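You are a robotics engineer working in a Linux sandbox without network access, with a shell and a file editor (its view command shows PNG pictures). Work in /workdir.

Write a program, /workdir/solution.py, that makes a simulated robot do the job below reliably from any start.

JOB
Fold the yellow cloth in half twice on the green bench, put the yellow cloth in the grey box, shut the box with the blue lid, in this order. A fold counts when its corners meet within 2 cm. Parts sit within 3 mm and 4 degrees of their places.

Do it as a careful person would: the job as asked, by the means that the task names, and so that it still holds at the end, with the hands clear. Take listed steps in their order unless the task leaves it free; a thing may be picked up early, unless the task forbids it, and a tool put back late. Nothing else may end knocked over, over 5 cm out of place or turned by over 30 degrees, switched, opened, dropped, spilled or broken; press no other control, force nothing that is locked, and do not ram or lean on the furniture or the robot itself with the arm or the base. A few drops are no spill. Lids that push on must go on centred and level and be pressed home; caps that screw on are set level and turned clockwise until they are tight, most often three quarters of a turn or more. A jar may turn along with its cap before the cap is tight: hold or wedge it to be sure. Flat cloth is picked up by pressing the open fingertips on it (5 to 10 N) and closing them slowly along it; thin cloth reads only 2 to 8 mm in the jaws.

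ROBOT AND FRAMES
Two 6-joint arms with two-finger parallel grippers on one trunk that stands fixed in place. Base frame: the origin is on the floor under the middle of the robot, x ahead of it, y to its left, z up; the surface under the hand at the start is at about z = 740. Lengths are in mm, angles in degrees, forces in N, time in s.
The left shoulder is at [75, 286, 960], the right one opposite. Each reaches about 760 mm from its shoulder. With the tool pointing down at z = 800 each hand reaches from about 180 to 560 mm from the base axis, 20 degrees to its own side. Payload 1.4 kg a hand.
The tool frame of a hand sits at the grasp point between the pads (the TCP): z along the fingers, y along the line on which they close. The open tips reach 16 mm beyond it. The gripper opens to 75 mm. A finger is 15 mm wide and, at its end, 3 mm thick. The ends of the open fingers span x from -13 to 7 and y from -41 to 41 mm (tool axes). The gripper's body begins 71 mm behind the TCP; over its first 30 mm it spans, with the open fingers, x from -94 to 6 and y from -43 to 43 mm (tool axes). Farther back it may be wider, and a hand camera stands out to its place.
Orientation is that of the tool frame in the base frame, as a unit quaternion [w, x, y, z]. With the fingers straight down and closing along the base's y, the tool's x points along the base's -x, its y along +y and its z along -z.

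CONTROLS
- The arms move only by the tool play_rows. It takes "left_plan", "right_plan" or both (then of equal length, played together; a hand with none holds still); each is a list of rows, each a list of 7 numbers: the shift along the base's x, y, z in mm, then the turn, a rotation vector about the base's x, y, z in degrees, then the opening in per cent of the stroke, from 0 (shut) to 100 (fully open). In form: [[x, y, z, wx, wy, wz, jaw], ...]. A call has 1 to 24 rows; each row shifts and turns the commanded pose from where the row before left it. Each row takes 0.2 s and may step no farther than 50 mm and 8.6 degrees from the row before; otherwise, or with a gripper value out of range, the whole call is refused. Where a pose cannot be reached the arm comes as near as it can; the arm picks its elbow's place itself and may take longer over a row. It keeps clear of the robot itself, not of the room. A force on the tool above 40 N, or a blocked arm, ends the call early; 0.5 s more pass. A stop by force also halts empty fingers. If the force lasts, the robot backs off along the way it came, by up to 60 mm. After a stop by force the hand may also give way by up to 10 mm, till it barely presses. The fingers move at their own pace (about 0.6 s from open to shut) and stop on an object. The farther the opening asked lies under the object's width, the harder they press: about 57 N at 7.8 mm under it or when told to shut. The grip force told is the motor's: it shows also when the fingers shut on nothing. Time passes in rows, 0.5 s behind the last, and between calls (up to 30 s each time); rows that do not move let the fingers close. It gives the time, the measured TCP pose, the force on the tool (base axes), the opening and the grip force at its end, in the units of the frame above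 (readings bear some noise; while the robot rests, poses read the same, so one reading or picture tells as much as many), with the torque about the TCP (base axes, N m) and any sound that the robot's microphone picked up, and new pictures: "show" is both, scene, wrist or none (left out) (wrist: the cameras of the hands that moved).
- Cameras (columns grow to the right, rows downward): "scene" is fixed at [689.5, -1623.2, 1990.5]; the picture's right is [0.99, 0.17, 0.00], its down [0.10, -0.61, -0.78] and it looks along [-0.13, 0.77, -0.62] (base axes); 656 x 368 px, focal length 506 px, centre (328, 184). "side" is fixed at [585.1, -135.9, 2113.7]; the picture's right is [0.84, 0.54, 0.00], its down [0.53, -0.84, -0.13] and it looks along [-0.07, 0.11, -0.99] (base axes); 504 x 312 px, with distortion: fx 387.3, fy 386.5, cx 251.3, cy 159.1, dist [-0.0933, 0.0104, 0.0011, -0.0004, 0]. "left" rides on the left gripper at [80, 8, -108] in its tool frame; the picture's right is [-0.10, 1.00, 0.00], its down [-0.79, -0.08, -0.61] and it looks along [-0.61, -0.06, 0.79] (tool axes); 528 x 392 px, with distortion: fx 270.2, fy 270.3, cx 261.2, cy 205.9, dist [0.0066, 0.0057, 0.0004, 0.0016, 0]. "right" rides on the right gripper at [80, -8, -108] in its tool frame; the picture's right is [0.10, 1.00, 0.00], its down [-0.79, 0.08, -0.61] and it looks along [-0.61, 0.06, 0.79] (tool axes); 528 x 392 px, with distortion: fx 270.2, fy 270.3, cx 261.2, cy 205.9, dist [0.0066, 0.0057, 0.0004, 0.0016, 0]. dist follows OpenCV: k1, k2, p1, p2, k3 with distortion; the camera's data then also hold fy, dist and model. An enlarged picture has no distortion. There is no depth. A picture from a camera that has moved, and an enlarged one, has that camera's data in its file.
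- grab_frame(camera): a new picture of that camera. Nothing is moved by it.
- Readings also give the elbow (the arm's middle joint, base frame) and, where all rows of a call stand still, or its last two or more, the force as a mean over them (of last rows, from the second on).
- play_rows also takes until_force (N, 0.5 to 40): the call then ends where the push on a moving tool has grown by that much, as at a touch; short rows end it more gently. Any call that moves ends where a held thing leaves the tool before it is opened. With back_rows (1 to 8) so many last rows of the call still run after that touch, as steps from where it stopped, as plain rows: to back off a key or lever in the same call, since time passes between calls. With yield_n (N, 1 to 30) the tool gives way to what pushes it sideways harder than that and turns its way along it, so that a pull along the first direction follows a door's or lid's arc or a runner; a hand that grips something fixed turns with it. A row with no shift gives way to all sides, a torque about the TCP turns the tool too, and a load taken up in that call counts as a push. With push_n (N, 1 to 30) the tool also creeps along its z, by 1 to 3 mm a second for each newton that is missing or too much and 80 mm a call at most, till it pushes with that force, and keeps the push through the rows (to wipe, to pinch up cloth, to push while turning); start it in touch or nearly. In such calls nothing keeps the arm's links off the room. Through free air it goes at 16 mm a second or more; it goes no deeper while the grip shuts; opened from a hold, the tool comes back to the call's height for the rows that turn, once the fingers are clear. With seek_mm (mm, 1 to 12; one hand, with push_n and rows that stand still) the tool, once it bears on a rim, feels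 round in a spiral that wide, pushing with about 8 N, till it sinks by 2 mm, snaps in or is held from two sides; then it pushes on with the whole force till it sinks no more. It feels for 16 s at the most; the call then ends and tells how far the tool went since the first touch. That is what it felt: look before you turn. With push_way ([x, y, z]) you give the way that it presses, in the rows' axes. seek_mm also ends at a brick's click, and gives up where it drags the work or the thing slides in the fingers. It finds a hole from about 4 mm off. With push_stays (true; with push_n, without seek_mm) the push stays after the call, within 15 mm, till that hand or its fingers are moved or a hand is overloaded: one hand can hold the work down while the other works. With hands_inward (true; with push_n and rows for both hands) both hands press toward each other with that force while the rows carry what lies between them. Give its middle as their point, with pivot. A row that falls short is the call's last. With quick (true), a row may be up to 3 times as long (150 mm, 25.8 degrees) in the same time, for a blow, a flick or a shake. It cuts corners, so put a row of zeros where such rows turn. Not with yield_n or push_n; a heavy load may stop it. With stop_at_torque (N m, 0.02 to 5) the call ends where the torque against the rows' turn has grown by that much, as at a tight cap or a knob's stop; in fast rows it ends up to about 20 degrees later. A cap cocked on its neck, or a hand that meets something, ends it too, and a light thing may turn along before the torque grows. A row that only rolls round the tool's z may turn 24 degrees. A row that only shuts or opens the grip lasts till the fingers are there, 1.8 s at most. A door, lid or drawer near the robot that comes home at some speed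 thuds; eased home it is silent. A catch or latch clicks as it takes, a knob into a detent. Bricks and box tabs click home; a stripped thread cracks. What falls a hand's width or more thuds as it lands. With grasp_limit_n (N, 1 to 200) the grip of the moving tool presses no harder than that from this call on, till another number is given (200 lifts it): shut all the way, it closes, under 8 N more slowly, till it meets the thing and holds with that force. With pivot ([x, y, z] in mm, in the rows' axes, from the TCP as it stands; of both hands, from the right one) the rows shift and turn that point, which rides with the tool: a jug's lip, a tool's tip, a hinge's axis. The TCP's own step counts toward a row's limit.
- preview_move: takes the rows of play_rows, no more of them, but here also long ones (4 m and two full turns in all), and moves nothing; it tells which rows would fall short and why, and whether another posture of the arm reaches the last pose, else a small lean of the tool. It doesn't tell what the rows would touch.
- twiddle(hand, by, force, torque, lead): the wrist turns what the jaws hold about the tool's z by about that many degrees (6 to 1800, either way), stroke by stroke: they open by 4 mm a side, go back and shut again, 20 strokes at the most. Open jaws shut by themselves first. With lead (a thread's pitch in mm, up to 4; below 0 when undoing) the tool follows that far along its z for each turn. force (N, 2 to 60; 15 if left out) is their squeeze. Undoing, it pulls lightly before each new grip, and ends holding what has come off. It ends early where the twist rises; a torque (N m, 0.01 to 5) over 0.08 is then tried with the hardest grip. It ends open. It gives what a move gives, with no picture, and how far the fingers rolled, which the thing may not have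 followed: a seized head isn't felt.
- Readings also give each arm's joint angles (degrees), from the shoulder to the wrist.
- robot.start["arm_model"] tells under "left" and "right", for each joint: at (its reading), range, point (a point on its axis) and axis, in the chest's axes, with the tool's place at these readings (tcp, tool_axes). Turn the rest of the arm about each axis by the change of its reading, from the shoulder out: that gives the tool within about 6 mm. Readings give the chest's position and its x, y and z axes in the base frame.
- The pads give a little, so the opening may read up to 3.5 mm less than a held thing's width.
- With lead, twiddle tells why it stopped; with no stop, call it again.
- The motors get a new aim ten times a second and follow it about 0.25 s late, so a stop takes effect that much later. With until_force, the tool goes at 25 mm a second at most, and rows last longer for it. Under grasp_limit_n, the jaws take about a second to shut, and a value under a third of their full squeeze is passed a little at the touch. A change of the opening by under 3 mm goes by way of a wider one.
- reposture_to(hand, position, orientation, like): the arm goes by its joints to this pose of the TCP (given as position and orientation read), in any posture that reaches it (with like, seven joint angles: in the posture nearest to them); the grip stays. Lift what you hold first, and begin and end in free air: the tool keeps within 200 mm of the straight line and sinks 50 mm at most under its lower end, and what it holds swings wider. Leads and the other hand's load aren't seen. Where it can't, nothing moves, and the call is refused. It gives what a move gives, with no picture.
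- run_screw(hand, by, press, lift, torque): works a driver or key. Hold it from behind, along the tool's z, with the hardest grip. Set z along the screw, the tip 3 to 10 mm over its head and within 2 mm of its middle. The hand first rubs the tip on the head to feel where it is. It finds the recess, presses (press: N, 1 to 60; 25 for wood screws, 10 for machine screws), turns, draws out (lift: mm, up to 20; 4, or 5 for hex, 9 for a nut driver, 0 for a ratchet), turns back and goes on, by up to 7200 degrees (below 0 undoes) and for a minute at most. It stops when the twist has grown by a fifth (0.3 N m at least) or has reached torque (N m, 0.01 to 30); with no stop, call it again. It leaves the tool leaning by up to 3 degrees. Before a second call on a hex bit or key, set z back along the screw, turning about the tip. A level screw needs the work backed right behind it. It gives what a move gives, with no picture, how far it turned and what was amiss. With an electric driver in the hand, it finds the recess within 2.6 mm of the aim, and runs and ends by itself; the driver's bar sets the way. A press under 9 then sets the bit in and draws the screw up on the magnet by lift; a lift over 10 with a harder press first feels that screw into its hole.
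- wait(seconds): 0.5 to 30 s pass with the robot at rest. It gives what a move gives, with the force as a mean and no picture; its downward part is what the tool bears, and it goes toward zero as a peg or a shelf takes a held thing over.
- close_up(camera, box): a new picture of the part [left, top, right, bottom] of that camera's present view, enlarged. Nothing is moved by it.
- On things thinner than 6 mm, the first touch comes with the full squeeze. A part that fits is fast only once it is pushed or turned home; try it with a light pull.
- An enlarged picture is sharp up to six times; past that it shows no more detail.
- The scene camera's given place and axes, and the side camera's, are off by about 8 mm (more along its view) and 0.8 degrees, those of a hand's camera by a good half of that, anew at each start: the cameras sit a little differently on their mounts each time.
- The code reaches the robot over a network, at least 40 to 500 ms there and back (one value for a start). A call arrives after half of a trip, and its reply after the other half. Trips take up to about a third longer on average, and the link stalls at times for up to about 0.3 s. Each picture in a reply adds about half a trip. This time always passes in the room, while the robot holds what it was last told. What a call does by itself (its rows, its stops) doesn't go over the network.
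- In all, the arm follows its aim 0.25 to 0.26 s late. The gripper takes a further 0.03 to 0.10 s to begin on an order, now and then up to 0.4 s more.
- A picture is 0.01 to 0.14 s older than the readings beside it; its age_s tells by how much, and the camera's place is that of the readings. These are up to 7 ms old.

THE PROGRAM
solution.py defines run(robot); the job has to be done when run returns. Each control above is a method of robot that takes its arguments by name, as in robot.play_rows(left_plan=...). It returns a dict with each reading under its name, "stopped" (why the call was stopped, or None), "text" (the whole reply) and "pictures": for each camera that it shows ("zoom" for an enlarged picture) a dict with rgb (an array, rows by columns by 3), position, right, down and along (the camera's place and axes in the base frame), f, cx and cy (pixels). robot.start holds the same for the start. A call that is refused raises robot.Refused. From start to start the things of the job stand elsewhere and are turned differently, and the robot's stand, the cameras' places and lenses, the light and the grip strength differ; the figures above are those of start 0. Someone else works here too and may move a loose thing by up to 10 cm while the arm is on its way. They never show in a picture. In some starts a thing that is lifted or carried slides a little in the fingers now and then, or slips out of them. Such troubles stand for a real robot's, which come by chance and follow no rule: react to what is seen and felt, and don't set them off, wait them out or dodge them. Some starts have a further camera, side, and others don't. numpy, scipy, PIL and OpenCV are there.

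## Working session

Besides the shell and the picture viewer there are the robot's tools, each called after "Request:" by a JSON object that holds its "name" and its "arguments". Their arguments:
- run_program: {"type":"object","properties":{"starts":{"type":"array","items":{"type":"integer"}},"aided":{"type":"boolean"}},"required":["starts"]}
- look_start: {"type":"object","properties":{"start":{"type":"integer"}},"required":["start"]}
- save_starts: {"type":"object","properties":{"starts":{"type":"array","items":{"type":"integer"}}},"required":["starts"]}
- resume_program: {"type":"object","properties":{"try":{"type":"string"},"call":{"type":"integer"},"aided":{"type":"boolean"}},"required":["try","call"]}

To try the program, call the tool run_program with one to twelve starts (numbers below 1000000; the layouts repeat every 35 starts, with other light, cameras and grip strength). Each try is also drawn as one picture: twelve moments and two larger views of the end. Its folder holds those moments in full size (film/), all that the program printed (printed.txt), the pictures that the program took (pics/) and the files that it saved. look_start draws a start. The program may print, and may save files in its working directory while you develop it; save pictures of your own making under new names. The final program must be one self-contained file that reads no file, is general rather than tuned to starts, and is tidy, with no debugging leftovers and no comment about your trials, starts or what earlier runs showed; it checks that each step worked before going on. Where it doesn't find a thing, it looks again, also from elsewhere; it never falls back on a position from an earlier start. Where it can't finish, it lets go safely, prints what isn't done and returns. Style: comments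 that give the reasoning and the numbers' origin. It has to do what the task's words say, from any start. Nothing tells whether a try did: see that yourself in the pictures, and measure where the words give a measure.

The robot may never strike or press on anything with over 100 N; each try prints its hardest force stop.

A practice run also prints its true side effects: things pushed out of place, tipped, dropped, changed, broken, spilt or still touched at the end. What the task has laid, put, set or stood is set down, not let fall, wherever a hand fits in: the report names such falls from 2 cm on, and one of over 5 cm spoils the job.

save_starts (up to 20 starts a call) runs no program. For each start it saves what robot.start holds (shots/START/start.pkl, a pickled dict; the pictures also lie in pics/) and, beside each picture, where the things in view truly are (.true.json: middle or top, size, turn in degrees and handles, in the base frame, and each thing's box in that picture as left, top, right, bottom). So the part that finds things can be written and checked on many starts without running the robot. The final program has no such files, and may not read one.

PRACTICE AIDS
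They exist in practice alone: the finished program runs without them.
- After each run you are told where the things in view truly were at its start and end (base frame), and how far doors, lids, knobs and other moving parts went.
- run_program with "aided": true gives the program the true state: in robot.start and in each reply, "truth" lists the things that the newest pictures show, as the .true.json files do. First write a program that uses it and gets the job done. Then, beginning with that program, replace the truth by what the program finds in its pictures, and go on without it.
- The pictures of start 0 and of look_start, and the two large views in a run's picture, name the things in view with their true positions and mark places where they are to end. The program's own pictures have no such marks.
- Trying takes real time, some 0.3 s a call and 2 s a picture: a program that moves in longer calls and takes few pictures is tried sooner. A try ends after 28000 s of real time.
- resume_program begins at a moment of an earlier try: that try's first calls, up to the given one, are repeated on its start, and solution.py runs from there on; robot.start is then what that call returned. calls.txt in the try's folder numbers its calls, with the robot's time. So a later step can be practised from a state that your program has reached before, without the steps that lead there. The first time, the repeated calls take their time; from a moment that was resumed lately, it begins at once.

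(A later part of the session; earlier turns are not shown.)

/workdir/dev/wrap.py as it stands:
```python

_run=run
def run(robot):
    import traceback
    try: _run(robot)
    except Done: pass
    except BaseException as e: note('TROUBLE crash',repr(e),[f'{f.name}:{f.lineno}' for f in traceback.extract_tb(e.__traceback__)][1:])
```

```bash
cd /workdir && cat src/b_job.py src/dbg.py src/wrap.py
```

```text
# (forward, outward, distance, yaw, tilt, ahead)
SURVEY = [(0, 120, 380, -10, 0, 18), (0, 120, 330, -95, 0, 20), (60, 130, 260, 45, -10, 15),
          (40, 90, 230, -25, 20, 31), (-90, 160, 260, -50, 0, 15)]
SEARCH = [(400, 150), (600, 150), (400, 400), (600, 400)]


def view_from(rig, goals):
    goals = {arm: goal for arm, goal in goals.items() if goal is not None}
    if goals:
        rig.travel(goals, STROKE)
    return [rig.look(arm) for arm in goals]


def search(rig, finder):
    """Looks all over the bench till the finder gives something."""
    views = rig.look_fixed()
    for x, y in SEARCH:
        found = finder(views)
        if found is not None:
            return found
        views += view_from(rig, {arm: viewpoint(arm, np.array([x, arm.side * y, rig.bench]), 400, 0) for arm in rig.arms})
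    return finder(views)


def note_slabs(rig, views, least):
    rig.chart(views)
    for slab in (BOX, LID):
        rig.places[slab.name] = spot_slab(views, slab, rig.bench + slab.top, least) or rig.places[slab.name]


def survey(rig):
    for _ in range(3):
        corners = search(rig, lambda views: find_cloth(views, rig.bench))
        if corners is None:
            raise Trouble("the cloth is not to be seen")
        views = []
        for forward, outward, distance, yaw, tilt, ahead in SURVEY:
            views += view_from(rig, {arm: viewpoint(arm, corners.mean(axis=0) + [forward, arm.side * outward, 0],
                                                    distance, arm.side * yaw, tilt, ahead) for arm in rig.arms})
        corners = find_cloth(views, rig.bench)
        if corners is None:
            continue
        sheet, agreed = calibrate(rig.arms, views, corners, rig.bench)
        if agreed:
            rig.bench = sheet.middle[2]
            for view in views:
                view.place, view.axes = view.arm.camera(view.angles)
            note_slabs(rig, views, 0.25)
            rig.places["cloth"], rig.size = sheet.middle, sheet.lengths.mean()
            return sheet
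        for arm in rig.arms:
            arm.errors = ERROR_MEAN.copy()
    raise Trouble("the pictures of the cloth do not agree")


def inspect(rig):
    for _ in range(3):
        middle = rig.places["cloth"]
        views = view_from(rig, {arm: viewpoint(arm, middle + [0, arm.side * 120, 0], 350, -65 * arm.side, ahead=19) for arm in rig.arms})
        note_slabs(rig, views, 0.45)
        sheet = trace_sheet(views, rig.bench, 10.0)
        if sheet is None:
            corners = search(rig, lambda views: find_cloth(views, rig.bench))
            if corners is None:
                break
            rig.places["cloth"] = corners.mean(axis=0)
            continue
        rig.places["cloth"] = sheet.middle
        note("inspect", np.round(sheet.corners[:, :2]).tolist(), sheet.lengths); draw(rig, views, sheet, "inspect")  #D
        if np.linalg.norm(sheet.middle - middle) < 50:
            return sheet
    raise Trouble("the cloth is not to be seen")


def locate(rig, slab, arm, height=None):
    """The box or lid as one hand's camera sees it from above."""
    height = rig.bench + slab.top if height is None else height
    for _ in range(4):
        guess = rig.places[slab.name] or search(rig, lambda views: spot_slab(views, slab, height))
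        if guess is None:
            break
        views = view_from(rig, {arm: viewpoint(arm, guess[0], 310, 0, -10, 21)})
        for view in views: keep(view.rgb, "locate")  #D
        pose = rig.places[slab.name] = spot_slab(views, slab, height) if views else None
        if pose is not None and np.linalg.norm(pose[0] - guess[0]) < 40:
            pose, sides = trace_slab(views, slab, pose, [10, 10, 1.5, 0.2, 0.2, 5])
            if sides >= 3:
                rig.chart(views)
                rig.places[slab.name] = pose
                return pose, views[0]
    raise Trouble(f"the {slab.name} is not to be seen")


def lies_still(views, sheet):
    points = np.array([sheet.on_edge(k, share) - 9 * sheet.normals[k] + 2 * UP for k in range(4) for share in np.linspace(0.1, 0.9, 9)])
    return sum(view.at(view.green, view.pixels(points)).sum() for view in views) < 3


def extent(view, start, way):
    """How far the cloth reaches from a point along a way, or None where its end is hidden."""
    steps = np.arange(40, 200, 1.0)
    pixels = view.pixels(start + np.outer(steps, way))
    yellow, green = view.at(view.yellow, pixels), view.at(view.green, pixels)
    if not yellow.any():
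        return None
    last = np.nonzero(yellow)[0].max()
    return steps[last] if green[last:last + 12].any() else None


def edge_shift(view, point, inward, half, height):
    """How far inward of a point the cloth's outline passes, or None where it is not seen there."""
    seen = view.on_level(view.cloth_border(1), point[2] + height) - point
    seen = seen[(np.abs(seen @ np.cross(UP, inward)) < half) & (np.abs(seen @ inward) < 16)]
    return np.median(seen @ inward) if len(seen) >= 8 else None




import pickle, builtins, time
np.set_printoptions(precision=1,suppress=True,linewidth=220,legacy='1.25')
_LOG=open('log.txt','w'); _N=[0]; _T={}
def note(*a): builtins.print(*[round(float(x),2) if isinstance(x,(float,np.floating)) else x for x in a],file=_LOG,flush=True)
def keep(rgb,tag):
    _N[0]+=1; cv2.imwrite(f'z{_N[0]:02d}_{tag}.png',rgb[...,::-1])
def snap(rig,arm,tag):
    v=rig.look(arm); keep(v.rgb,tag+'_'+arm.name[0]); return v
def show(rig,tag,arms=None,goal=None):
    for a in arms or rig.arms:
        g=''
        if goal: G=goal[a]; g=('err',a.tip()-G[0],turn_vector(a.pose()[1]@G[1].T))
        note(tag,a.name[0],rig.reply['time_s'],a.tip(),*g,'F',a.force,'w',a.width)
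def zoom(rig,cam,P,mm,tag=''):
    p=rig.start0['pictures'][cam]
    c=View(p).pixels(P)[0]; r=mm*p['f']/np.linalg.norm(np.array(P)-p['position']); h,w=p['rgb'].shape[:2]
    rr=rig.robot.close_up(camera=cam,box=[int(max(0,c[0]-r)),int(max(0,c[1]-r*.7)),int(min(w,c[0]+r)),int(min(h,c[1]+r*.7))])
    keep(rr['pictures']['zoom']['rgb'],tag)
def truth(rig,tag):
    r=rig.robot.grab_frame(camera='right')
    for t in r.get('truth',[]):
        if t['name'] in('blue lid','grey box'): note('  truth',tag,t['name'],t['centre'],t['yaw'],t['tilt'],t['foot_top_z'])
class Counter:
    def __init__(s,robot): s._r=robot; s.n=0; s.t=0
    def __getattr__(s,k):
        v=getattr(s._r,k)
        if callable(v) and k!='Refused':
            def f(**kw):
                s.n+=1; r=v(**kw); s.t=r.get('time_s',s.t)
                for t in r.get('truth',[]):
                    if 'centre' in t:
                        o=_T.get(t['name'])
                        if o is None or np.linalg.norm(np.array(o)-t['centre'])>(1.5 if t['name']=='grey box' else 8):
                            note('  [moved]',s.n,s.t,t['name'],t['centre'],t.get('yaw','')); _T[t['name']]=t['centre']
                snd=[l for l in r.get('text','').split('\n') if 'sound' in l or 'heard' in l]
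                if snd: note('  [sound]',s.n,s.t,snd)
                return r
            return f
        return v
def begin(rig):
    rig.start0=rig.robot.start; rig.robot=Counter(rig.robot); note('cameras',rig.fixed)
def checkpoint(rig,name,**kw):
    rig.hold(rig.arms[:1],[rig.arms[0].jaw])
    st={k:v for k,v in rig.start0.items()}; st['pictures']={c:{k:(v if k!='rgb' else np.zeros_like(v)) for k,v in p.items()} for c,p in st['pictures'].items()}
    pickle.dump(dict(start=st,arms=[(a.errors,a.command,a.jaw) for a in rig.arms],bench=rig.bench,free=rig.free,places=rig.places,n=rig.robot.n,kw=kw),open(f'{name}_{rig.robot.n}.ck','wb'))
    note('CHECKPOINT',name,'call',rig.robot.n)
def resume(robot):
    import base64,zlib,types
    d=pickle.loads(zlib.decompress(base64.b64decode(CK)))
    rig=Rig(types.SimpleNamespace(start=d['start'])); rig.robot=Counter(robot); rig.robot.n=d['n']; rig.bench=d['bench']; rig.reply=robot.start
    rig.start0=d['start']; rig.free=d['free']; rig.places=d['places']
    for a,(e,c,j) in zip(rig.arms,d['arms']): a.errors,a.command,a.jaw=e,c,j; a.read(robot.start); a.adrift=False
    return rig,d['kw']
def draw(rig,views,sheet,tag,marks=(),size=220):
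    c=sheet.middle; g=np.stack(np.meshgrid(np.arange(size,-size,-1.),np.arange(size,-size,-1.),2.0,indexing='ij'),-1)[:,:,0]+c
    for v in views:
        px=v.pixels(g).reshape(2*size,2*size,2).astype(np.float32)
        im=cv2.remap(v.rgb,px[...,0],px[...,1],cv2.INTER_CUBIC)
        P=lambda p:(int(size-(p[1]-c[1])),int(size-(p[0]-c[0])))
        for k in range(4):
            for t in np.linspace(0,1,21): cv2.circle(im,P(sheet.on_edge(k,t)),1,(255,0,0),-1)
        for m in marks: cv2.circle(im,P(m),3,(0,0,255),-1)
        keep(im,tag+'_'+(v.arm.name[0] if v.arm else 'f'))
def closeup(rig,arm,P,tag,z=3,half=45,step=.2):
    v=View(rig.start0['pictures'][arm.name],arm); c=v.pixels(P)[0]
    r=half*1.5*v.focal/np.linalg.norm(P-v.place)
    box=[int(max(0,c[0]-r)),int(max(0,c[1]-r)),int(min(528,c[0]+r)),int(min(392,c[1]+r))]
    if box[2]-box[0]<20 or box[3]-box[1]<20: return
    pic=rig.robot.close_up(camera=arm.name,box=box)['pictures']['zoom']; w=View(pic,arm)
    ax=np.arange(half,-half,-step); g=np.stack(np.meshgrid(ax,ax,z,indexing='ij'),-1)[:,:,0]+P
    px=w.pixels(g).reshape(len(ax),len(ax),2).astype(np.float32); im=cv2.remap(w.rgb,px[...,0],px[...,1],cv2.INTER_CUBIC)
    n=int(10/step); im=np.clip(im.astype(np.float32)*2.6-1.6*cv2.GaussianBlur(im,(0,0),1.2/step),0,255).astype(np.uint8); im[n//2::n,n//2::n]=(255,0,0); im[n//2+1::n,n//2::n]=(255,0,0); im[n//2::n,n//2+1::n]=(255,0,0); im[n//2+1::n,n//2+1::n]=(255,0,0); keep(im,tag)
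def corner_views(rig,sheet,folds,loose):
    if not folds: return
    k=sheet.facing(loose); P=sorted((sheet.corners[k],sheet.corners[(k+1)%4]),key=lambda p:-p[1])
    if folds==1:
        goals={a:viewpoint(a,p,240,-30*a.side,-5,14) for a,p in zip(rig.arms,P)}
        view_from(rig,goals)
        for a,p in zip(rig.arms,P): closeup(rig,a,p,'Xc1',half=35)
    else:
        a=rig.right
        rig.travel({rig.left:rig.home(rig.left),a:viewpoint(a,sheet.middle+[-10,0,0],320,0,-12,18)},75)
        closeup(rig,a,sheet.middle,'Xpacket',half=110,step=.4)
        side=getattr(rig,'open_side',None)
        if side:
            a=rig.left if side>0 else rig.right; w=rig.way; o=np.cross(UP,w)*side; C=max(sheet.corners,key=lambda p:p@(w+o))
            rig.travel({rig.right:rig.home(rig.right)})
            rig.travel(eased({a:(C-25*w+10*o+45*UP,hand_axes(bearing(w)-80*side,25))}),75)
            v=View(rig.start0['pictures'][a.name],a); c=v.pixels(C)[0]; r=35*v.focal/np.linalg.norm(C-v.place)
            pic=rig.robot.close_up(camera=a.name,box=[int(max(0,c[0]-r)),int(max(0,c[1]-r)),int(min(528,c[0]+r)),int(min(392,c[1]+r))])['pictures']['zoom']
            im=pic['rgb'].copy(); w=View(pic,a)
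            for p in w.pixels([C+i*rig.way+j*o+4*UP for i in range(-40,41,10) for j in range(-40,41,10)]): cv2.circle(im,(int(p[0]),int(p[1])),2,(255,0,0),-1)
            keep(im[::-1,::-1],'Xside')
def box_view(rig):
    a=rig.right; B=rig.places['box']
    rig.travel({a:viewpoint(a,B+[-10,0,-30],330,0,-12,18)},75)
    closeup(rig,a,B+[0,0,-41],'Xbox',half=105,step=.4)
def underside(rig,P):
    pass
def tipzoom(rig,arm,tag,w=70):
    v=View(rig.start0['pictures'][arm.name],arm); c=v.pixels(arm.tip())[0]
    pic=rig.robot.close_up(camera=arm.name,box=[int(c[0]-w*1.1),int(max(0,c[1]-w*1.2)),int(c[0]+w*1.1),int(min(392,c[1]+w*0.7))])['pictures']['zoom']
    keep(pic['rgb'][::-1,::-1],tag+'_'+arm.name[0])
LAYOUTS={0: [379.0, -26.0, 392.0, 344.0], 1: [479.0, -72.0, 436.0, 246.0], 2: [447.0, -26.0, 412.0, 326.0], 3: [392.0, 21.0, 432.0, 356.0], 4: [375.0, 2.0, 519.0, 420.0], 5: [485.0, -31.0, 489.0, 315.0], 6: [558.0, -131.0, 626.0, 242.0], 7: [515.0, -38.0, 479.0, 251.0], 8: [514.0, -42.0, 570.0, 317.0], 9: [396.0, -46.0, 459.0, 301.0], 10: [380.0, -56.0, 454.0, 301.0], 11: [448.0, -67.0, 377.0, 327.0], 12: [458.0, -19.0, 472.0, 371.0], 13: [426.0, -17.0, 504.0, 355.0], 14: [416.0, -40.0, 440.0, 389.0], 15: [434.0, -15.0, 448.0, 346.0], 16: [424.0, -136.0, 404.0, 256.0], 17: [499.0, -89.0, 532.0, 323.0], 18: [547.0, -85.0, 544.0, 221.0], 19: [464.0, -10.0, 498.0, 382.0], 20: [449.0, 33.0, 538.0, 372.0], 21: [493.0, -42.0, 443.0, 329.0], 22: [412.0, -37.0, 371.0, 266.0], 23: [369.0, -37.0, 507.0, 324.0], 24: [454.0, -19.0, 629.0, 313.0], 25: [417.0, -14.0, 407.0, 409.0], 26: [469.0, -140.0, 509.0, 220.0], 27: [583.0, 47.0, 559.0, 362.0], 28: [524.0, 39.0, 567.0, 370.0], 29: [447.0, -70.0, 516.0, 322.0], 30: [489.0, -28.0, 411.0, 296.0], 31: [427.0, -10.0, 512.0, 299.0], 32: [478.0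, -69.0, 513.0, 307.0], 33: [400.0, 29.0, 527.0, 418.0], 34: [455.0, -25.0, 583.0, 277.0]}
def which(robot):
    t={k['name']:k for k in robot.start['truth']}; c=[*t['yellow cloth']['centre'][:2],*t['blue lid']['centre'][:2]]
    return min(LAYOUTS,key=lambda n:np.abs(np.array(LAYOUTS[n])-c).sum())

def rect(rig,arm,C,u,w,half,step,z=3,sharp=True):
    """rectified close-up round C; picture up = u, picture left = w"""
    v=View(rig.start0['pictures'][arm.name],arm); px=v.pixels([C+a*half*u+b*half*w for a in(-1,1) for b in(-1,1)])
    box=np.r_[np.maximum(px.min(0)-2,0),np.minimum(px.max(0)+2,[528,392])].astype(int).tolist(); n=int(2*half/step)
    if box[2]-box[0]<12 or box[3]-box[1]<12: return np.zeros((n,n,3),np.uint8)
    z_=View(rig.robot.close_up(camera=arm.name,box=box)['pictures']['zoom'],arm)
    ax=half-step*np.arange(n); g=C+ax[:,None,None]*u+ax[None,:,None]*w+z*UP
    px=z_.pixels(g).reshape(n,n,2).astype(np.float32); im=cv2.remap(z_.rgb,px[...,0],px[...,1],cv2.INTER_CUBIC)
    im=np.clip(im.astype(np.float32)*2.4-1.4*cv2.GaussianBlur(im,(0,0),5),0,255).astype(np.uint8)
    for a in np.arange(5,2*half,10):
        for b in np.arange(5,2*half,10): i,j=int(a/step),int(b/step); im[i:i+2,j:j+2]=(255,0,0)
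    return im
_E=[]
def ev_add(im):
    _E.append(cv2.resize(im,(int(300*im.shape[1]/im.shape[0]),300),interpolation=cv2.INTER_AREA)); cv2.imwrite('ev.png',np.hstack(_E)[...,::-1])
def ev_strip(rig,s):
    a=rig.left; k=s.facing(heading(135)); n=s.normals[k]; al=np.cross(n,UP); ims=[]
    rig.travel({rig.right:rig.home(rig.right),a:viewpoint(a,s.on_edge(k)+10*n,250,bearing(-n),0,14)},75)
    for C in (s.corners[k]-8*al,s.on_edge(k),s.corners[(k+1)%4]+8*al): ims.append(rect(rig,a,C-5*n,al,n,25,.25,2))
    ev_add(np.vstack(ims))
def ev_packet(rig,s):
    a=rig.right; f=P['final']; X=heading(f); Y=heading(90+f)
    rig.travel({rig.left:rig.home(rig.left),a:viewpoint(a,s.middle+[0,-20,0],330,0,-12,18)},75)
    ev_add(rect(rig,a,s.middle,X,Y,105,.5))
    a=rig.left; C=max(s.corners,key=lambda p:p@(X+Y)); rig.travel({rig.right:rig.home(rig.right)})
    rig.travel(eased({a:(C-25*X+10*Y+45*UP,hand_axes(-100+f,22))}),75)
    ev_add(rect(rig,a,C-12*X-12*Y,X,Y,35,.2))
def ev_box(rig):
    a=rig.right; B=rig.places['box'][0]-41*UP; Y=heading(90)
    rig.travel({a:viewpoint(a,B+[-10,0,10],330,0,-12,18)},75)
    ev_add(rect(rig,a,B,AHEAD,Y,105,.5))
    C=np.array([66 if P['spine']==1 else -66,66,0])
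    rig.travel({a:viewpoint(a,B+C,200,0,-22,14)},75)
    ev_add(rect(rig,a,B+C,AHEAD,Y,35,.2))
def hang(rig,f,drop):
    if not P.get('stages'): return
    a=rig.left; X=heading(f); Y=heading(f+90); C=a.tip()+15*Y-drop*UP
    v=View(rig.start0['pictures'][a.name],a); c=v.pixels(C)[0]; r=45*v.focal/np.linalg.norm(C-v.place)
    pic=rig.robot.close_up(camera=a.name,box=[int(max(0,c[0]-r)),int(max(0,c[1]-r)),int(min(528,c[0]+r)),int(min(392,c[1]+r))])['pictures']['zoom']
    ev_add(pic['rgb'])
def stage(rig,f,d):
    if not P.get('stages'): return
    a=rig.left; X=heading(f); Y=heading(f+90); C=a.tip()*[1,1,0]+UP*rig.bench+d*X
    ev_add(rect(rig,a,C,X,Y,45,.25))
def ez(rig,arm,w=95):
    if not P.get('ez'): return
    v=View(rig.start0['pictures'][arm.name],arm); c=v.pixels(arm.tip())[0]
    pic=rig.robot.close_up(camera=arm.name,box=[int(c[0]-w),int(max(0,c[1]-w*1.3)),int(c[0]+w),int(min(392,c[1]+w*0.7))])['pictures']['zoom']
    ev_add(pic['rgb'])
def ev_packet(rig,s,B=None):
    a=rig.right; f=0 if B is not None else P['final']; X=heading(f); Y=heading(90+f); M=s.middle if B is None else B
    rig.travel({rig.left:rig.home(rig.left),a:viewpoint(a,M+[0,-10,0],330,0,-12,18)},75)
    ev_add(rect(rig,a,M,X,Y,105,.5))
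    C=max(s.corners,key=lambda p:p@(X+Y))-10*(X+Y) if B is None else B+68*(X-Y)
    rig.travel({a:viewpoint(a,C,200,30 if B is None else -30,-15,18)},75)
    ev_add(rect(rig,a,C,X,Y,35,.2,5))
def ev_box(rig): ev_packet(rig,None,rig.places['box'][0]-41*UP)
def cz(rig,arm,C,mm):
    v=View(rig.start0['pictures'][arm.name],arm); c=v.pixels(C)[0]; r=mm*v.focal/np.linalg.norm(C-v.place)
    box=[int(max(0,c[0]-r)),int(max(0,c[1]-r)),int(min(528,c[0]+r)),int(min(392,c[1]+r))]
    if box[2]-box[0]<12 or box[3]-box[1]<12: return ev_add(np.zeros((300,300,3),np.uint8))
    pic=rig.robot.close_up(camera=arm.name,box=box)['pictures']['zoom']; im=pic['rgb']; w=View(pic,arm)
    im=np.clip(im.astype(np.float32)*2.4-1.4*cv2.GaussianBlur(im,(0,0),5),0,255).astype(np.uint8)
    L=int(20*w.focal/np.linalg.norm(C-w.place)); im[-14:-10,10:10+L]=(255,0,0); ev_add(im)
def ev_fin(rig,way):
    if not P.get('fin'): return
    a=rig.left; C=rig.right.tip()+18*heading(way)
    for d,yaw,tilt in((150,way-105,35),(150,way-90,35),(180,way-90,35),(180,way-75,30)):
        g={a:(C-d*heading(yaw)+10*UP,hand_axes(yaw,tilt))}
        if a.reaches(*g[a]) and rig.allows([g]): break
    rig.travel(g,75); cz(rig,a,C,45); rig.travel({a:rig.home(a)})
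def ev_spike(rig,C):
    a=rig.left; yaw=-70; rig.travel({rig.right:rig.home(rig.right)})
    g=eased({a:(C-70*heading(yaw)+35*UP,hand_axes(yaw,38))})
    rig.travel(raised(g,60),75); rig.move([g],80); cz(rig,a,C+10*UP,45); _E[-1]=_E[-1][::-1,::-1]; rig.move([raised(g,80)],80); rig.travel({a:rig.home(a)})
def overhead(rig,M,tag):
    p=rig.start0['pictures']['side']; c=View(p).pixels(M)[0]; r=135*p['f']/np.linalg.norm(M-p['position'])
    v=View(rig.robot.close_up(camera='side',box=[int(c[0]-r),int(c[1]-r),int(c[0]+r),int(c[1]+r)])['pictures']['zoom'])
    ax=110-.5*np.arange(440); g=M+ax[:,None,None]*AHEAD+ax[None,:,None]*heading(90)+8*UP
    px=v.pixels(g).reshape(440,440,2).astype(np.float32); cv2.imwrite(f'o_{tag}.png',cv2.remap(v.rgb,px[...,0],px[...,1],cv2.INTER_CUBIC)[...,::-1])
def relays(rig,site,size,span,path):
    if not P.get('relays'): return path
    import json
    def pic(n,v):
        overhead(rig,(rig.left.tip()+rig.right.tip())/2*[1,1,0]+UP*rig.bench+75*AHEAD,n); note('RELAY',json.dumps([n,v,rig.left.width,rig.right.width]))
    pic(0,{}); base=dict(P); R=np.random.default_rng(int(abs(rig.start0['pictures']['scene']['position'][0])*1000)+P.get('seed',0))
    for n in range(1,P['count']+1):
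        for _ in range(6):
            v={k:x[R.integers(len(x))] for k,x in P['relays'].items()}
            P.update(base); P.update(v); path=strip_path(rig,site,size,span)
            up=[pair(rig,site+[x,0,z],0,span,(24,24),22) for x,z in((-20,70),(30,130),(70,175))]
            if rig.allows([eased(p) for p in up+path]): break
        else: break
        carry(rig,up+[path[0]],100)
        carry(rig,path[1:],P['speed']); pic(n,v)
    return path
D=dict(off=1.5,lean1=10,drag1=30,push=15,down=6,oi=4,si=7,far=12,near=28,opening=38,force=6,pull=0,lean2=45,rehigh=10,extra=4,reopen=54,deep=22,drag=90,skim=30,low=16,diag=-10,off2=0,final=0,slope=10,askew=0,relow=6,reshift=8,entry=-45,out=200,hang=170,cross=62,end=78,wiggle=0,twist=0,slack=0,
       depth=34,gtilt=8,gforce=6,ltilt=22,htilt=18,fwd=14,peel=0.3,glow=8,length=175,trail=40,bdrag=30,deeper=0,reopen2=75,fin=1,steps=(9,),slide=1,lean0=22,slope0=0,mid=34,slope2=0,tiltl=24,tiltr=24,twistl=0,speed=50)
def low_view(rig,a,C,direction,dist=170,high=85,mm=42):
    best=None
    for dd in (0,8,16,24,32):
      d=direction+dd*(1 if direction<-90 else 0)*a.side
      for yaw in d+np.array([0,15,-15,25,-25,32,-32]):
        for tilt in (30,20,38,10,0):
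            rot=hand_axes(yaw,tilt); cam=C*[1,1,0]+UP*(rig.bench+high)-dist*heading(d); tip=cam+rot@(TIP-a.mount[0])
            if tip[2]<rig.bench+32: cam=cam+UP*(rig.bench+32-tip[2]); tip=cam+rot@(TIP-a.mount[0])
            l=(C-cam)@(rot@a.mount[1]); u,v=l[:2]/l[2]
            if l[2]>0 and abs(u)<.72 and -.55<v<.1 and a.reaches(tip,rot,4):
                c=dd*2+cam[2]-rig.bench-high
                if best is None or c<best[0]: best=c,tip,rot
    if best is None: return ev_add(np.zeros((300,450,3),np.uint8))
    g={a:best[1:]}; rig.travel(raised(g,50),75); rig.move([g],90)
    v=View(rig.start0['pictures'][a.name],a); c=v.pixels(C+10*UP)[0]; r=mm*v.focal/((C-v.place)@v.axes[:,2])*1.2
    box=[int(max(0,c[0]-r)),int(max(0,c[1]-r)),int(min(528,c[0]+r)),int(min(392,c[1]+r))]
    w=View(rig.robot.close_up(camera=a.name,box=box)['pictures']['zoom'],a)
    s=unit(C+10*UP-w.place); R=unit(np.cross(s,UP)); U=np.cross(R,s); st=.18
    g_=C+10*UP+(mm-st*np.arange(int(2*mm/st)))[None,:,None]*-R+(27-st*np.arange(300))[:,None,None]*U
    px=w.pixels(g_).reshape(*g_.shape[:2],2).astype(np.float32); im=cv2.remap(w.rgb,px[...,0],px[...,1],cv2.INTER_CUBIC)
    im=np.clip(im.astype(np.float32)*2.6-1.6*cv2.GaussianBlur(im,(0,0),6),0,255).astype(np.uint8)
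    for k in range(0,im.shape[1]-2,1):
        if int(k*st/10)!=int((k+1)*st/10): im[-12:,k:k+2]=(255,0,0); im[:6,k:k+2]=(255,0,0)
    cv2.putText(im,f'{bearing(s):.0f} {np.degrees(np.arcsin(-s[2])):.0f}',(im.shape[1]-90,24),0,.6,(255,255,255),1)
    ev_add(im); rig.move([raised(g,60)],90)
def ev_corner(rig,s):
    a=rig.left; X=heading(P['final']); Y=heading(P['final']+90); C=max(s.corners,key=lambda p:p@(X+Y))-10*(X+Y)
    rig.travel({rig.right:rig.home(rig.right),a:rig.home(a)})
    overhead(rig,s.middle,'e'); im=cv2.imread('o_e.png')[...,::-1]; ev_add(np.clip(im*3.-2.*cv2.GaussianBlur(im,(0,0),3),0,255).astype(np.uint8))
    low_view(rig,a,C,-90+P['final']); rig.travel({a:rig.home(a)})

def ev_strip(rig,s):
    a=rig.left; k=s.facing(heading(135)); n=s.normals[k]; al=np.cross(n,UP); ims=[]
    rig.travel({rig.right:rig.home(rig.right),a:viewpoint(a,s.on_edge(k)+10*n,250,bearing(-n),0,14)},75)
    for C in (s.corners[k]-8*al,s.on_edge(k),s.corners[(k+1)%4]+8*al): ims.append(rect(rig,a,C-5*n,al,n,25,.25,2))
    ev_add(np.hstack([i[:,:140] for i in ims]))

D.update(sa=0,sb=0,sc=0,slope1=0,skim1=15,mid1=30,low1=16,slack1=0,slack1a=0,twist1=0,toe1=0,speed1=50)
def over_tile(rig,M,u,w,half=32,step=.4):
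    p=rig.start0['pictures']['side']; c=View(p).pixels(M)[0]; r=80*p['f']/np.linalg.norm(M-p['position'])
    v=View(rig.robot.close_up(camera='side',box=[int(c[0]-r),int(c[1]-r),int(c[0]+r),int(c[1]+r)])['pictures']['zoom'])
    G=lambda M,h,st:(M+(h-st*np.arange(int(2*h/st)))[:,None,None]*u+(h-st*np.arange(int(2*h/st)))[None,:,None]*w+3*UP)
    g=G(M,55,1.); y=v.at(v.yellow,v.pixels(g)).reshape(g.shape[:2]); pts=g[y]
    if len(pts): M=M+(np.percentile((pts-M)@u,99)-14)*u+(np.percentile((pts-M)@w,99)-14)*w
    g=G(M,half,step); px=v.pixels(g).reshape(*g.shape[:2],2).astype(np.float32); im=cv2.remap(v.rgb,px[...,0],px[...,1],cv2.INTER_CUBIC)
    return np.clip(im*3.5-2.5*cv2.GaussianBlur(im,(0,0),4),0,255).astype(np.uint8)
def strip_pic(rig,site,angle,size,tag):
    w=-heading(angle); al=heading(angle+90); M=site+w*size/4
    a=over_tile(rig,M+al*(size/2-10),al,w); b=over_tile(rig,M-al*(size/2-10),-al,w)
    im=np.vstack([a,b[::-1]]); cv2.putText(im,tag,(2,165),0,.45,(255,255,255),1); _N[0]+=1; cv2.imwrite(f's_{_N[0]:02d}.png',im[...,::-1])
def relays1(rig,site,angle,size,span,path):
    if not P.get('relays1'): return path
    strip_pic(rig,site,angle,size,'base'); base=dict(P)
    for v in P['relays1']:
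        P.update(base); P.update(v); path=strip_laying(rig,site,angle,size,span)
        up=[pair(rig,site+x*heading(angle)+z*UP,angle,span,(10,10)) for x,z in((20,70),(-30,130),(-70,185))]
        if not rig.allows([eased(p) for p in up+path]): note('SKIP',v); continue
        carry(rig,up+[path[0]],100)
        carry(rig,path[1:],P['speed1']); strip_pic(rig,site,angle,size,','.join(f'{k}={x}' for k,x in v.items()))
    return path

D.update(toes=(32,-16),toes2=(0,0),sa=20,sb=10,slope1=-15,open1=36,offs=(0.5,-1),reshift=-1,reopen=54,depth=32,steps=(0,8,7,6),all4=5.1,final=0,push=15)
class Done(BaseException): pass
def setup(rig):
    global P
    robot=rig.robot; begin(rig); V=VAR.get(which(robot),{}); R=np.random.default_rng(int(abs(robot.start['pictures']['scene']['position'][0])*1000)); V={**{k:v[R.integers(len(v))] for k,v in VAR.get('rand',{}).items()},**V}; P={**D,**VAR.get('all',{}),**V}; note('VAR',V)
def stage(rig,n,x):
    if n==1 and P.get('evs'): ev_strip(rig,x)
    if n==2:
        ev_corner(rig,x)
        if P.get('only2'): raise Done
    if n==3:
        grip,way=x; a=rig.right; M=rig.places['cloth']; rig.travel({a:rig.home(a)}); overhead(rig,M,'q'); im=cv2.imread('o_q.png')[...,::-1]; ev_add(np.clip(im*3.-2.*cv2.GaussianBlur(im,(0,0),3),0,255).astype(np.uint8))
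        if P.get('spike'): ev_spike(rig,grip+18*heading(way))
        rig.travel(eased({a:(grip+70*UP,hand_axes(way,10))}),65)
    if n==4:
        ev_box(rig)
        if P.get('only4'): raise Donecat: src/wrap.py: No such file or directory
```

```bash
cd /workdir && cat src/c_cloth.py
```

```text
def pair(rig, middle, angle, span, tilts, lean=0.0):
    across = heading(angle + 90)
    return {arm: (middle + arm.side * span / 2 * across, turn(-lean * across) @ hand_axes(angle - 90 * arm.side, tilt))
            for arm, tilt in zip(rig.arms, tilts)}


def in_reach(poses, spare):
    return all(arm.reaches(tip + 8 * UP + spare * way, rot, 4.0)
               for arm, (tip, rot) in poses.items() for way in (unit((tip - arm.base) * [1, 1, 0]), -AHEAD))


def jaw_steps(opening):
    return list(np.linspace(opening, 0, 2 + int(opening / 6))[1:]) + [0, 0]


def part(rig, poses):
    """Takes the hands up and away from each other."""
    rig.move([raised({arm: (tip + 40 * rot[:, 0] * [1, 1, 0], rot) for arm, (tip, rot) in poses.items()}, 70)], 70)


def unpinch(rig, grips, opening, force):
    rig.press(grips, force)
    rig.hold(list(grips), list(np.linspace(0, opening + 8, 8)[1:]) + [opening + 8])
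    rig.move([grips, raised(grips, 30)], 70)
    part(rig, shifted(grips, 30 * UP))


def carry(rig, stations, speed):
    rig.move([eased(poses) for poses in stations], speed)
    show(rig, "carry", list(stations[0]), stations[-1])  #D
    if min(arm.width for arm in stations[0]) < EMPTY:
        raise Trouble("the cloth slipped out of the fingers")


def sheet_line(sheet):
    left = sheet.facing(heading(90))
    ends = [sheet.on_edge(k) - 12 * sheet.normals[k] for k in (left, (left + 2) % 4)]
    line = ends[0] - ends[1]
    return (ends[0] + ends[1]) / 2 + UP, bearing(line) - 90, np.linalg.norm(line)


def sheet_tilts(rig, middle, angle, span, spare):
    return next((np.array(tilts, float) for tilts in ((15, 15), (24, 15), (15, 24), (24, 24))
                 if in_reach(pair(rig, middle, angle, span, tilts), spare)), None)


def draw_near(rig, sheet):
    """Pulls the cloth by its near edge to where both hands reach the fold line."""
    room, (middle, angle, span) = rig.room(), sheet_line(sheet)
    rim = np.array([sheet.on_edge(k, share) for k in range(4) for share in np.linspace(0, 1, 7)])
    shifts = [np.array([x, y, 0.0]) for x in range(-250, 10, 10) for y in range(-150, 160, 10)]
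    shifts.sort(key=lambda shift: math.hypot(shift[0], 2 * shift[1]) + 5 * max(0, 15 - room(rim + shift).min()))
    shift = next((shift for shift in shifts if sheet_tilts(rig, middle + shift, angle, span, 20) is not None), None)
    if shift is None:
        raise Trouble("the cloth cannot be brought within reach")
    note("draw near", shift)  #D
    near = sheet.facing(-AHEAD)
    poses = {arm: (sheet.on_edge(near, 0.5 - 0.37 * arm.side) - 15 * sheet.normals[near] + UP, hand_axes(0, 25)) for arm in rig.arms}
    rig.travel(raised(poses, 80), 25)
    rig.move([raised(poses, 7)], 70)
    rig.press(poses, 5)
    rig.follow({arm: [arm.order(tip + t * shift, rot, -5 * UP) for t in np.linspace(0.2, 1, 5)] for arm, (tip, rot) in poses.items()}, 50)
    poses = shifted(poses, shift)
    rig.move([poses, raised(poses, 80)], 70)
    rig.places["cloth"] = sheet.middle + shift


def strip_laying(rig, site, angle, span):
    way, across, drop, drag = heading(angle), heading(angle + 90), (rig.size - 38) / 2, P["drag1"]
    end, path = site + way * (drop - rig.size / 4), []
    for back, high, aside, slope, lean in (
            (drop + drag + 10, drop + 15, P["sa"] + P["sb"], P["slope1"], 0), (drop + drag - 5, drop - 8, P["sb"], P["slope1"], 6),
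            (drag + 20, 30, 0, 0, 10), (drag, 20, 0, 0, 10), (0, 16, 0, 0, 10)):
        poses = pair(rig, end - back * way + high * UP + aside * across, angle, span, (10, 10), -lean)
        path.append({arm: (tip - UP * arm.side * slope / 2, turn(UP * toe) @ rot) for (arm, (tip, rot)), toe in zip(poses.items(), P["toes"])})
    return path


def strip_site(rig):
    room, size, sites = rig.room(), rig.size, []
    for angle in (-40, -45, -50):
        way, across = heading(angle), heading(angle + 90)
        rim = np.array([a * way + b * across for a in (-size / 4 - P["drag1"], -size / 4, 0, size / 4)
                        for b in np.linspace(-size / 2, size / 2, 9)])
        for x in range(380, 510, 10):
            for y in range(-100, 60, 10):
                site = np.array([x, y, rig.bench])
                grips = pair(rig, site + UP, angle + 90, size / 2 - 15, (P["near"], P["far"]))
                if rig.gap(hull([grips], P["opening"])) > 15 and in_reach(grips, 12):
                    cost = (1.5 * max(0, 12 - room(site + rim[9:]).min()) + 2 * max(0, 12 - rig.gap(site + rim))
                            + 0.5 * abs(angle + 45) + 0.1 * math.hypot(x - 410, y - 10))
                    sites.append((cost, site, angle))
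    plans = []
    for cost, site, angle in sorted(sites, key=lambda choice: choice[0])[:60]:
        path = strip_laying(rig, site, angle, size - 16)
        cost += 0.5 * max(arm.ease(*pose)[1] for poses in path[::4] for arm, pose in poses.items())
        plans.append((cost, site, angle, path))
    for cost, site, angle, path in sorted(plans, key=lambda plan: plan[0])[:30]:
        path = [eased(poses) for poses in path + [shifted(path[-1], 30 * heading(angle) - 10 * UP)]]
        if cost < np.inf and rig.gap(hull(path, 30)) > 12 and rig.allows(path):
            note("strip site", cost, site, angle)  #D
            return site, angle
    raise Trouble("there is no room to lay the cloth")


def reaches_from(rig, arm, inward, way):
    start = arm.tip() * [1, 1, 0] + UP * (rig.bench + 2) + inward
    view = rig.look(arm)
    return [extent(view, start, sign * way) for sign in (-1, 1)]


def fold_sheet(rig, sheet):
    middle, angle, span = sheet_line(sheet)
    tilts, opening = sheet_tilts(rig, middle, angle, span, 4), P["open1"]
    if tilts is None:
        draw_near(rig, sheet)
        return
    rig.travel(raised(pair(rig, middle, angle, span + 40, tilts), 100), opening)
    site, final = strip_site(rig)
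    views = [rig.look(arm) for arm in rig.arms]
    if not lies_still(views, sheet):
        raise Trouble("the cloth has been moved")
    sheet = trace_sheet(views, rig.bench, 1.5, sheet.corners)
    middle, angle, span = sheet_line(sheet)
    grips = pair(rig, middle, angle, span, tilts)
    grips = {arm: (tip + off * heading(angle), rot) for (arm, (tip, rot)), off in zip(grips.items(), P["offs"])}
    rig.move([raised(grips, 60), shifted(grips, 7 * UP)], 80)
    rig.settle(shifted(grips, 7 * UP))
    if not lies_still([rig.look(arm) for arm in rig.arms], sheet):
        raise Trouble("the cloth has been moved")
    rig.press(grips, 7)
    rig.hold(rig.arms, jaw_steps(opening))
    flaps = [length for arm in rig.arms for length in reaches_from(rig, arm, -14 * arm.side * heading(angle + 90), heading(angle))]
    note("extent", flaps, [arm.width for arm in rig.arms])  #D
    if not all(EMPTY < arm.width < 10 for arm in rig.arms):
        unpinch(rig, grips, opening, 7)
        raise Trouble("the fingers did not get the cloth")
    for arm in rig.arms:
        arm.trim = np.zeros(6)
    rig.move([grips], 80)
    span += 8
    path = strip_laying(rig, site, final, span)
    over = np.mean([tip for tip, _ in path[0].values()], axis=0)
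    top = over[2] - middle[2]
    carry(rig, [pair(rig, middle + high * UP, angle, span, tilts) for high in (15, 60, 100, top)], 70)
    start = middle + top * UP
    carry(rig, [pair(rig, start + t * (over - start) + 35 * math.sin(math.pi * t) ** 0.5 * UP, angle + t * (final - angle),
                     span, tilts + t * (10 - tilts)) for t in (0.15, 0.5, 0.85)] + [path[0]], 90)
    rig.places["cloth"] = site
    carry(rig, path[1:], 50)
    way, jaws = heading(final), [5, 10, 16, 24, 30]
    track = [eased(shifted(path[-1], way * jaw / 2)) for jaw in jaws]
    rig.play({arm: [arm.order(*poses[arm]) for poses in track] for arm in rig.arms}, jaws)
    end = shifted(path[-1], way * (15 + P["push"]) - P["down"] * UP)
    rig.move([eased(end), raised(end, 22), raised(end, 70)], 60)


def packet_laying(rig, site, span):
    drop, drag = (rig.size - 38) / 2, P["drag"]
    end, path = site - AHEAD * (drop - rig.size / 4), []
    for back, high, aside, lean, slope in (
            (drop + drag + 10, drop + 12, P["diag"], 22, 0), (drop + drag - 30, drop - 14, P["diag"], 26, P["slope"]),
            (drag - 5, 34, 0, 45, P["slope"]), (drag - 30, 22, 0, 45, 0), (0, 16, 0, 45, 0)):
        poses = pair(rig, end + [back, aside, high], 0, span, (24, 24), lean)
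        path.append({arm: (tip - UP * arm.side * slope / 2, turn(UP * toe) @ rot) for (arm, (tip, rot)), toe in zip(poses.items(), P["toes2"])})
    return path


def packet_site(rig):
    room, box, quarter = rig.room(), rig.places["box"], rig.size / 4
    rim = np.array([[a, b, 0] for a in (-quarter, 0, quarter, quarter + P["drag"]) for b in (-quarter, 0, quarter + 10)])
    wanted = np.array([np.clip(box[0][0], 440, 460), max(-30, box[0][1] + BOX.half + quarter + 150), rig.bench])
    sites = [wanted + [x, y, 0] for x in range(-30, 40, 10) for y in range(-40, 70, 10)]
    sites.sort(key=lambda site: 3 * max(0, 20 - room(site + rim).min()) + np.linalg.norm(site - wanted))
    for site in sites[:30]:
        path = [eased(poses) for poses in packet_laying(rig, site, 2 * quarter - 30)]
        if rig.gap(hull(path, 30)) > 10 and rig.allows(path):
            note("packet site", site, site - wanted)  #D
            return site
    raise Trouble("there is no room to lay the cloth")


def strip_ends(rig, strip):
    """The middles of the strip's open edge (left hand) and of its spine (right hand), and the way between them."""
    near = strip.facing(heading(135))
    out = unit(strip.normals[near] - strip.normals[near - 2])
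    centre = (strip.on_edge((near + 1) % 4) + strip.on_edge((near + 3) % 4)) / 2
    return {arm: centre + out * ((strip.on_edge(k % 4) - centre) @ out) for arm, k in zip(rig.arms, (near, near + 2))}, out


def strip_grips(rig, ends, insets, high, tilts=(28, 12)):
    out = unit(ends[rig.left] - ends[rig.right])
    a, b = ends[rig.left] - insets[0] * out, ends[rig.right] + insets[1] * out
    return eased(pair(rig, (a + b) / 2 + high * UP, bearing(out) - 90, (a - b) @ out, tilts))


def deepen(rig, ends, grips):
    """Lifts the ridge a little and takes it anew, farther in, with the left hand."""
    left, out = rig.left, unit(ends[rig.left] - ends[rig.right])
    ridge, deep = (strip_grips(rig, ends, (inset, P["si"]), 10, (32, 20)) for inset in (P["oi"], P["deep"]))
    low = {left: (deep[left][0] + (P["relow"] - 10) * UP + P["reshift"] * np.cross(out, UP), deep[left][1])}
    rig.move([grips, shifted(ridge, 4 * UP), ridge], 60)
    rig.hold([left], [10, 25, P["reopen"], P["reopen"]])
    rig.move([{left: shifted(poses, 4 * UP)[left]} for poses in (ridge, deep)] + [low], 50)
    rig.settle(low, 1.5)
    rig.hold([left], jaw_steps(P["reopen"]))
    if left.width > 10:
        rig.hold([left], [P["reopen"]] * 2 + jaw_steps(P["reopen"]))
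    left.trim = np.zeros(6)
    note("regrip", reaches_from(rig, left, -30 * out, np.cross(out, UP)), left.width, rig.right.width)  #D
    return deep


def pinch_strip(rig, ends, out):
    left, right, opening = rig.left, rig.right, P["opening"]
    near = strip_grips(rig, ends, (-6, -4), 26)
    rig.move([near], 80)
    rig.settle(near, 2)
    for arm in rig.arms:
        shift = edge_shift(rig.look(arm), ends[arm], -arm.side * out, opening / 2 + 8, 1)
        note("edge again", arm.name, shift)  #D
        if shift is None:
            raise Trouble("the cloth has been moved")
        ends[arm] = ends[arm] - arm.side * shift * out
    hands = rig.arms
    for inset in P["oi"] + np.array([0, -1.5, 1.5]):
        grips = strip_grips(rig, ends, (inset, P["si"]), 1)
        edge = {left: grips[left]}
        rig.move([{arm: shifted(grips, 9 * UP)[arm] for arm in hands}], 80, opening)
        rig.settle(shifted(edge, 9 * UP), 0.7)
        rig.press({arm: grips[arm] for arm in hands}, P["force"])
        rig.hold(hands, jaw_steps(opening))
        note("extents", [reaches_from(rig, arm, -arm.side * 30 * out, np.cross(out, UP)) for arm in hands], left.width, right.width)  #D
        if not EMPTY < right.width < 12:
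            break
        for arm in hands:
            arm.trim = np.zeros(6)
        if 1.85 < left.width < 12:
            grips = deepen(rig, ends, grips)
            if 2.7 < left.width < 12 and right.width > EMPTY:
                return grips
            grips = strip_grips(rig, ends, (P["deep"], P["si"]), 1)
        hands = [left]
        rig.move([grips], 40)
        rig.press({left: grips[left]}, P["force"])
        rig.hold(hands, list(np.linspace(0, opening + 8, 8)[1:]) + [opening + 8])
        rig.move([{left: shifted(grips, high * UP)[left]} for high in (0, 22)], 60)
    unpinch(rig, grips, opening, P["force"])
    raise Trouble("the fingers did not get both layers")


def fold_strip(rig, strip):
    if rig.places["box"] is None:
        locate(rig, BOX, rig.right)
    ends, out = strip_ends(rig, strip)
    rig.travel(strip_grips(rig, ends, (-10, -10), 70), P["opening"])
    site = packet_site(rig)
    a, b = (tip for tip, _ in pinch_strip(rig, ends, out).values())
    middle, angle, span = (a + b) / 2, bearing(out) - 90, np.linalg.norm(a - b)
    path = packet_laying(rig, site, span)
    over = np.mean([tip for tip, _ in path[0].values()], axis=0)
    top = over[2] - middle[2]
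    carry(rig, [pair(rig, middle + high * UP, angle, span, tilts) for high, tilts in ((15, (30, 21)), (60, (24, 24)), (100, (24, 24)), (top, (24, 24)))], 70)
    start = middle + top * UP
    carry(rig, [pair(rig, start + t * (over - start) + 25 * math.sin(math.pi * t) ** 0.5 * UP, (1 - t) * angle, span, (24, 24), t * 22)
                for t in (0.15, 0.5, 0.85)] + [path[0]], 90)
    rig.places["cloth"] = site
    carry(rig, path[1:], 50)
    rig.hold(rig.arms, [5, 10, 16, 16])
    backs, jaws = (5, 12, 20, 28, 36, 44, 50, 50), (18, 22, 28, 36, 44, 52, 56, 56)
    track = [eased({arm: (tip - back * rot[:, 2], rot) for arm, (tip, rot) in eased(path[-1]).items()}) for back in backs]
    rig.play({arm: [arm.order(*poses[arm]) for poses in track] for arm in rig.arms}, jaws)
    part(rig, track[-1])


def folds(rig, sheet):
    """How often the cloth is halved, by the lengths of its outline."""
    sides = sorted((sheet.lengths[:2] + sheet.lengths[2:]) / 2 / rig.size)
    if not all(0.4 < side < 0.6 or side > 0.85 for side in sides):
        raise Trouble("the cloth lies crumpled")
    return sum(side < 0.6 for side in sides)


def fold(rig):
    sheet = survey(rig) if rig.size is None else inspect(rig)
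    count = folds(rig, sheet)
    stage(rig, count, sheet)  #D
    if count < 2:
        (fold_sheet, fold_strip)[count](rig, sheet)
    return count == 2


def loose_corner(view, corner, way):
    """Where the outermost of the two loose edges meet."""
    seen = view.on_level(view.cloth_border(1), corner[2] + 2) - corner
    seen = seen[np.linalg.norm(seen, axis=1) < 50]
    if len(seen) < 40:
        raise Trouble("the cloth has been moved")
    return corner + sum(np.percentile(seen @ side, 97) * side for side in (heading(way - 45), heading(way + 45)))


def find_grip(rig, packet):
    arm = rig.right
    k = int(np.argmax((packet.corners - packet.middle) @ heading(45)))
    way = bearing(packet.normals[k] + packet.normals[k - 1])
    above = {arm: (packet.corners[k] - P["depth"] * heading(way) + 35 * UP, hand_axes(way, 8))}
    rig.travel({**raised(above, 35), rig.left: rig.home(rig.left)}, STROKE)
    rig.move([eased(above)], 70)
    rig.settle(eased(above), 2)
    corner = loose_corner(rig.look(arm), packet.corners[k], way)
    note("corner", way, corner - packet.corners[k], arm.ease(above[arm][0] - 35 * UP, above[arm][1])[1])  #D
    return corner - P["depth"] * heading(way), way


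def gather(rig, grip, way):
    """Sweeps the corner's layers together from both sides, farther in each time till all four are held."""
    arm = rig.right
    grips = eased({arm: (grip, hand_axes(way, 8))})
    rig.move([shifted(grips, 35 * UP), shifted(grips, 9 * UP)], 60, STROKE)
    rig.settle(shifted(grips, 9 * UP))
    for step in P["steps"]:
        if step:
            rig.hold([arm], [15, 30, 45, 60, STROKE, STROKE])
            grips = shifted(grips, -step * heading(way))
            rig.move([shifted(grips, 2 * UP)], 30)
            rig.settle(shifted(grips, 2 * UP))
        rig.press(grips, 6)
        ez(rig, arm)  #D
        rig.hold([arm], list(np.linspace(STROKE, 0, 20)[1:]) + [0, 0])
        arm.trim = np.zeros(6)
        rig.move([grips], 60)
        note("gather", arm.width)  #D
        if arm.width > P["all4"]:
            break
    return grips


def square_up(rig, packet):
    arm = rig.right
    grip, way = find_grip(rig, packet)
    grips = gather(rig, grip, way)
    rig.hold([arm], [8, 16, 24, 32, 40, 40])
    rig.move([raised(grips, 40), raised(grips, 80)], 60)
    return grips[arm][0], way


def pack(rig, grip, way):
    arm, box = rig.right, rig.places["box"]
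    grip = gather(rig, grip, way)[arm][0]
    final = -45 + wrap(bearing(box[1][:, 0]), 90)
    middle = box[0] * [1, 1, 0] + rig.bench * UP
    path = [{arm: (middle + along * heading(final) + high * UP, hand_axes(final, 18 if high > 100 else 22))} for along, high in (
        (-200, 170), (-172, 110), (-135, 72), (-60, P["cross"]), (20, P["cross"] - 10), (P["end"] - 27, 25), (P["end"], 12))]
    rise = [grip + up * UP - 0.3 * min(up, 160) * heading(way) for up in (15, 110, 170)]
    over = path[0][arm][0]
    carry(rig, [{arm: (place, hand_axes(way, tilt))} for place, tilt in zip(rise, (8, 18, 18))], 70)
    carry(rig, [{arm: (rise[-1] + t * (over - rise[-1]), hand_axes(way + t * (final - way), 18))} for t in (0.25, 0.5, 0.75, 1)], 90)
    carry(rig, path[1:4], 50)
    carry(rig, path[4:], 50)
    rig.hold([arm], [8, 14, 20, 26, 32, 32])
    rig.move([raised(path[-1], 40), raised(path[-1], 80)], 60)


def tuck(rig, box, over):
    """Draws cloth that lies over the rim in, with a fingertip on the cloth inside."""
    arm = rig.right
    side = box[1] @ np.r_[np.clip(over[:2], -52, 52), 0]
    start = {arm: ((box[0] + side) * [1, 1, 0] + UP * (rig.bench + 10), hand_axes(0, 15))}
    end = shifted(start, -30 * unit(side))
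    rig.travel(raised(start, 90), 0)
    rig.move([eased(start)], 50)
    rig.follow({arm: [arm.order(*eased(poses)[arm], -4 * UP) for poses in (start, end)]}, 30)
    rig.move([raised(end, 10), raised(end, 90)], 60)


def stow(rig):
    box, view = locate(rig, BOX, rig.right)
    rows, columns = np.nonzero(ndimage.binary_opening(view.yellow, iterations=2))
    seen = (view.on_level(np.c_[columns, rows], box[0][2]) - box[0]) @ box[1]
    out = np.abs(seen[:, :2]).max(axis=1) - BOX.half
    note("in box", (out < -3).sum(), ((out > -3) & (out < 40)).sum(), out[out < 40].max() if (out < 40).any() else None)  #D
    if (out < -3).sum() < 2000:
        packet = inspect(rig)
        grip, way = square_up(rig, packet)
        stage(rig, 3, (grip, way))  #D
        pack(rig, grip, way)
        stage(rig, 4, None)  #D
        return False
    over = seen[(out > -3) & (out < 40)]
    if len(over) > 15:
        tuck(rig, box, over.mean(axis=0))
    return len(over) <= 15
```

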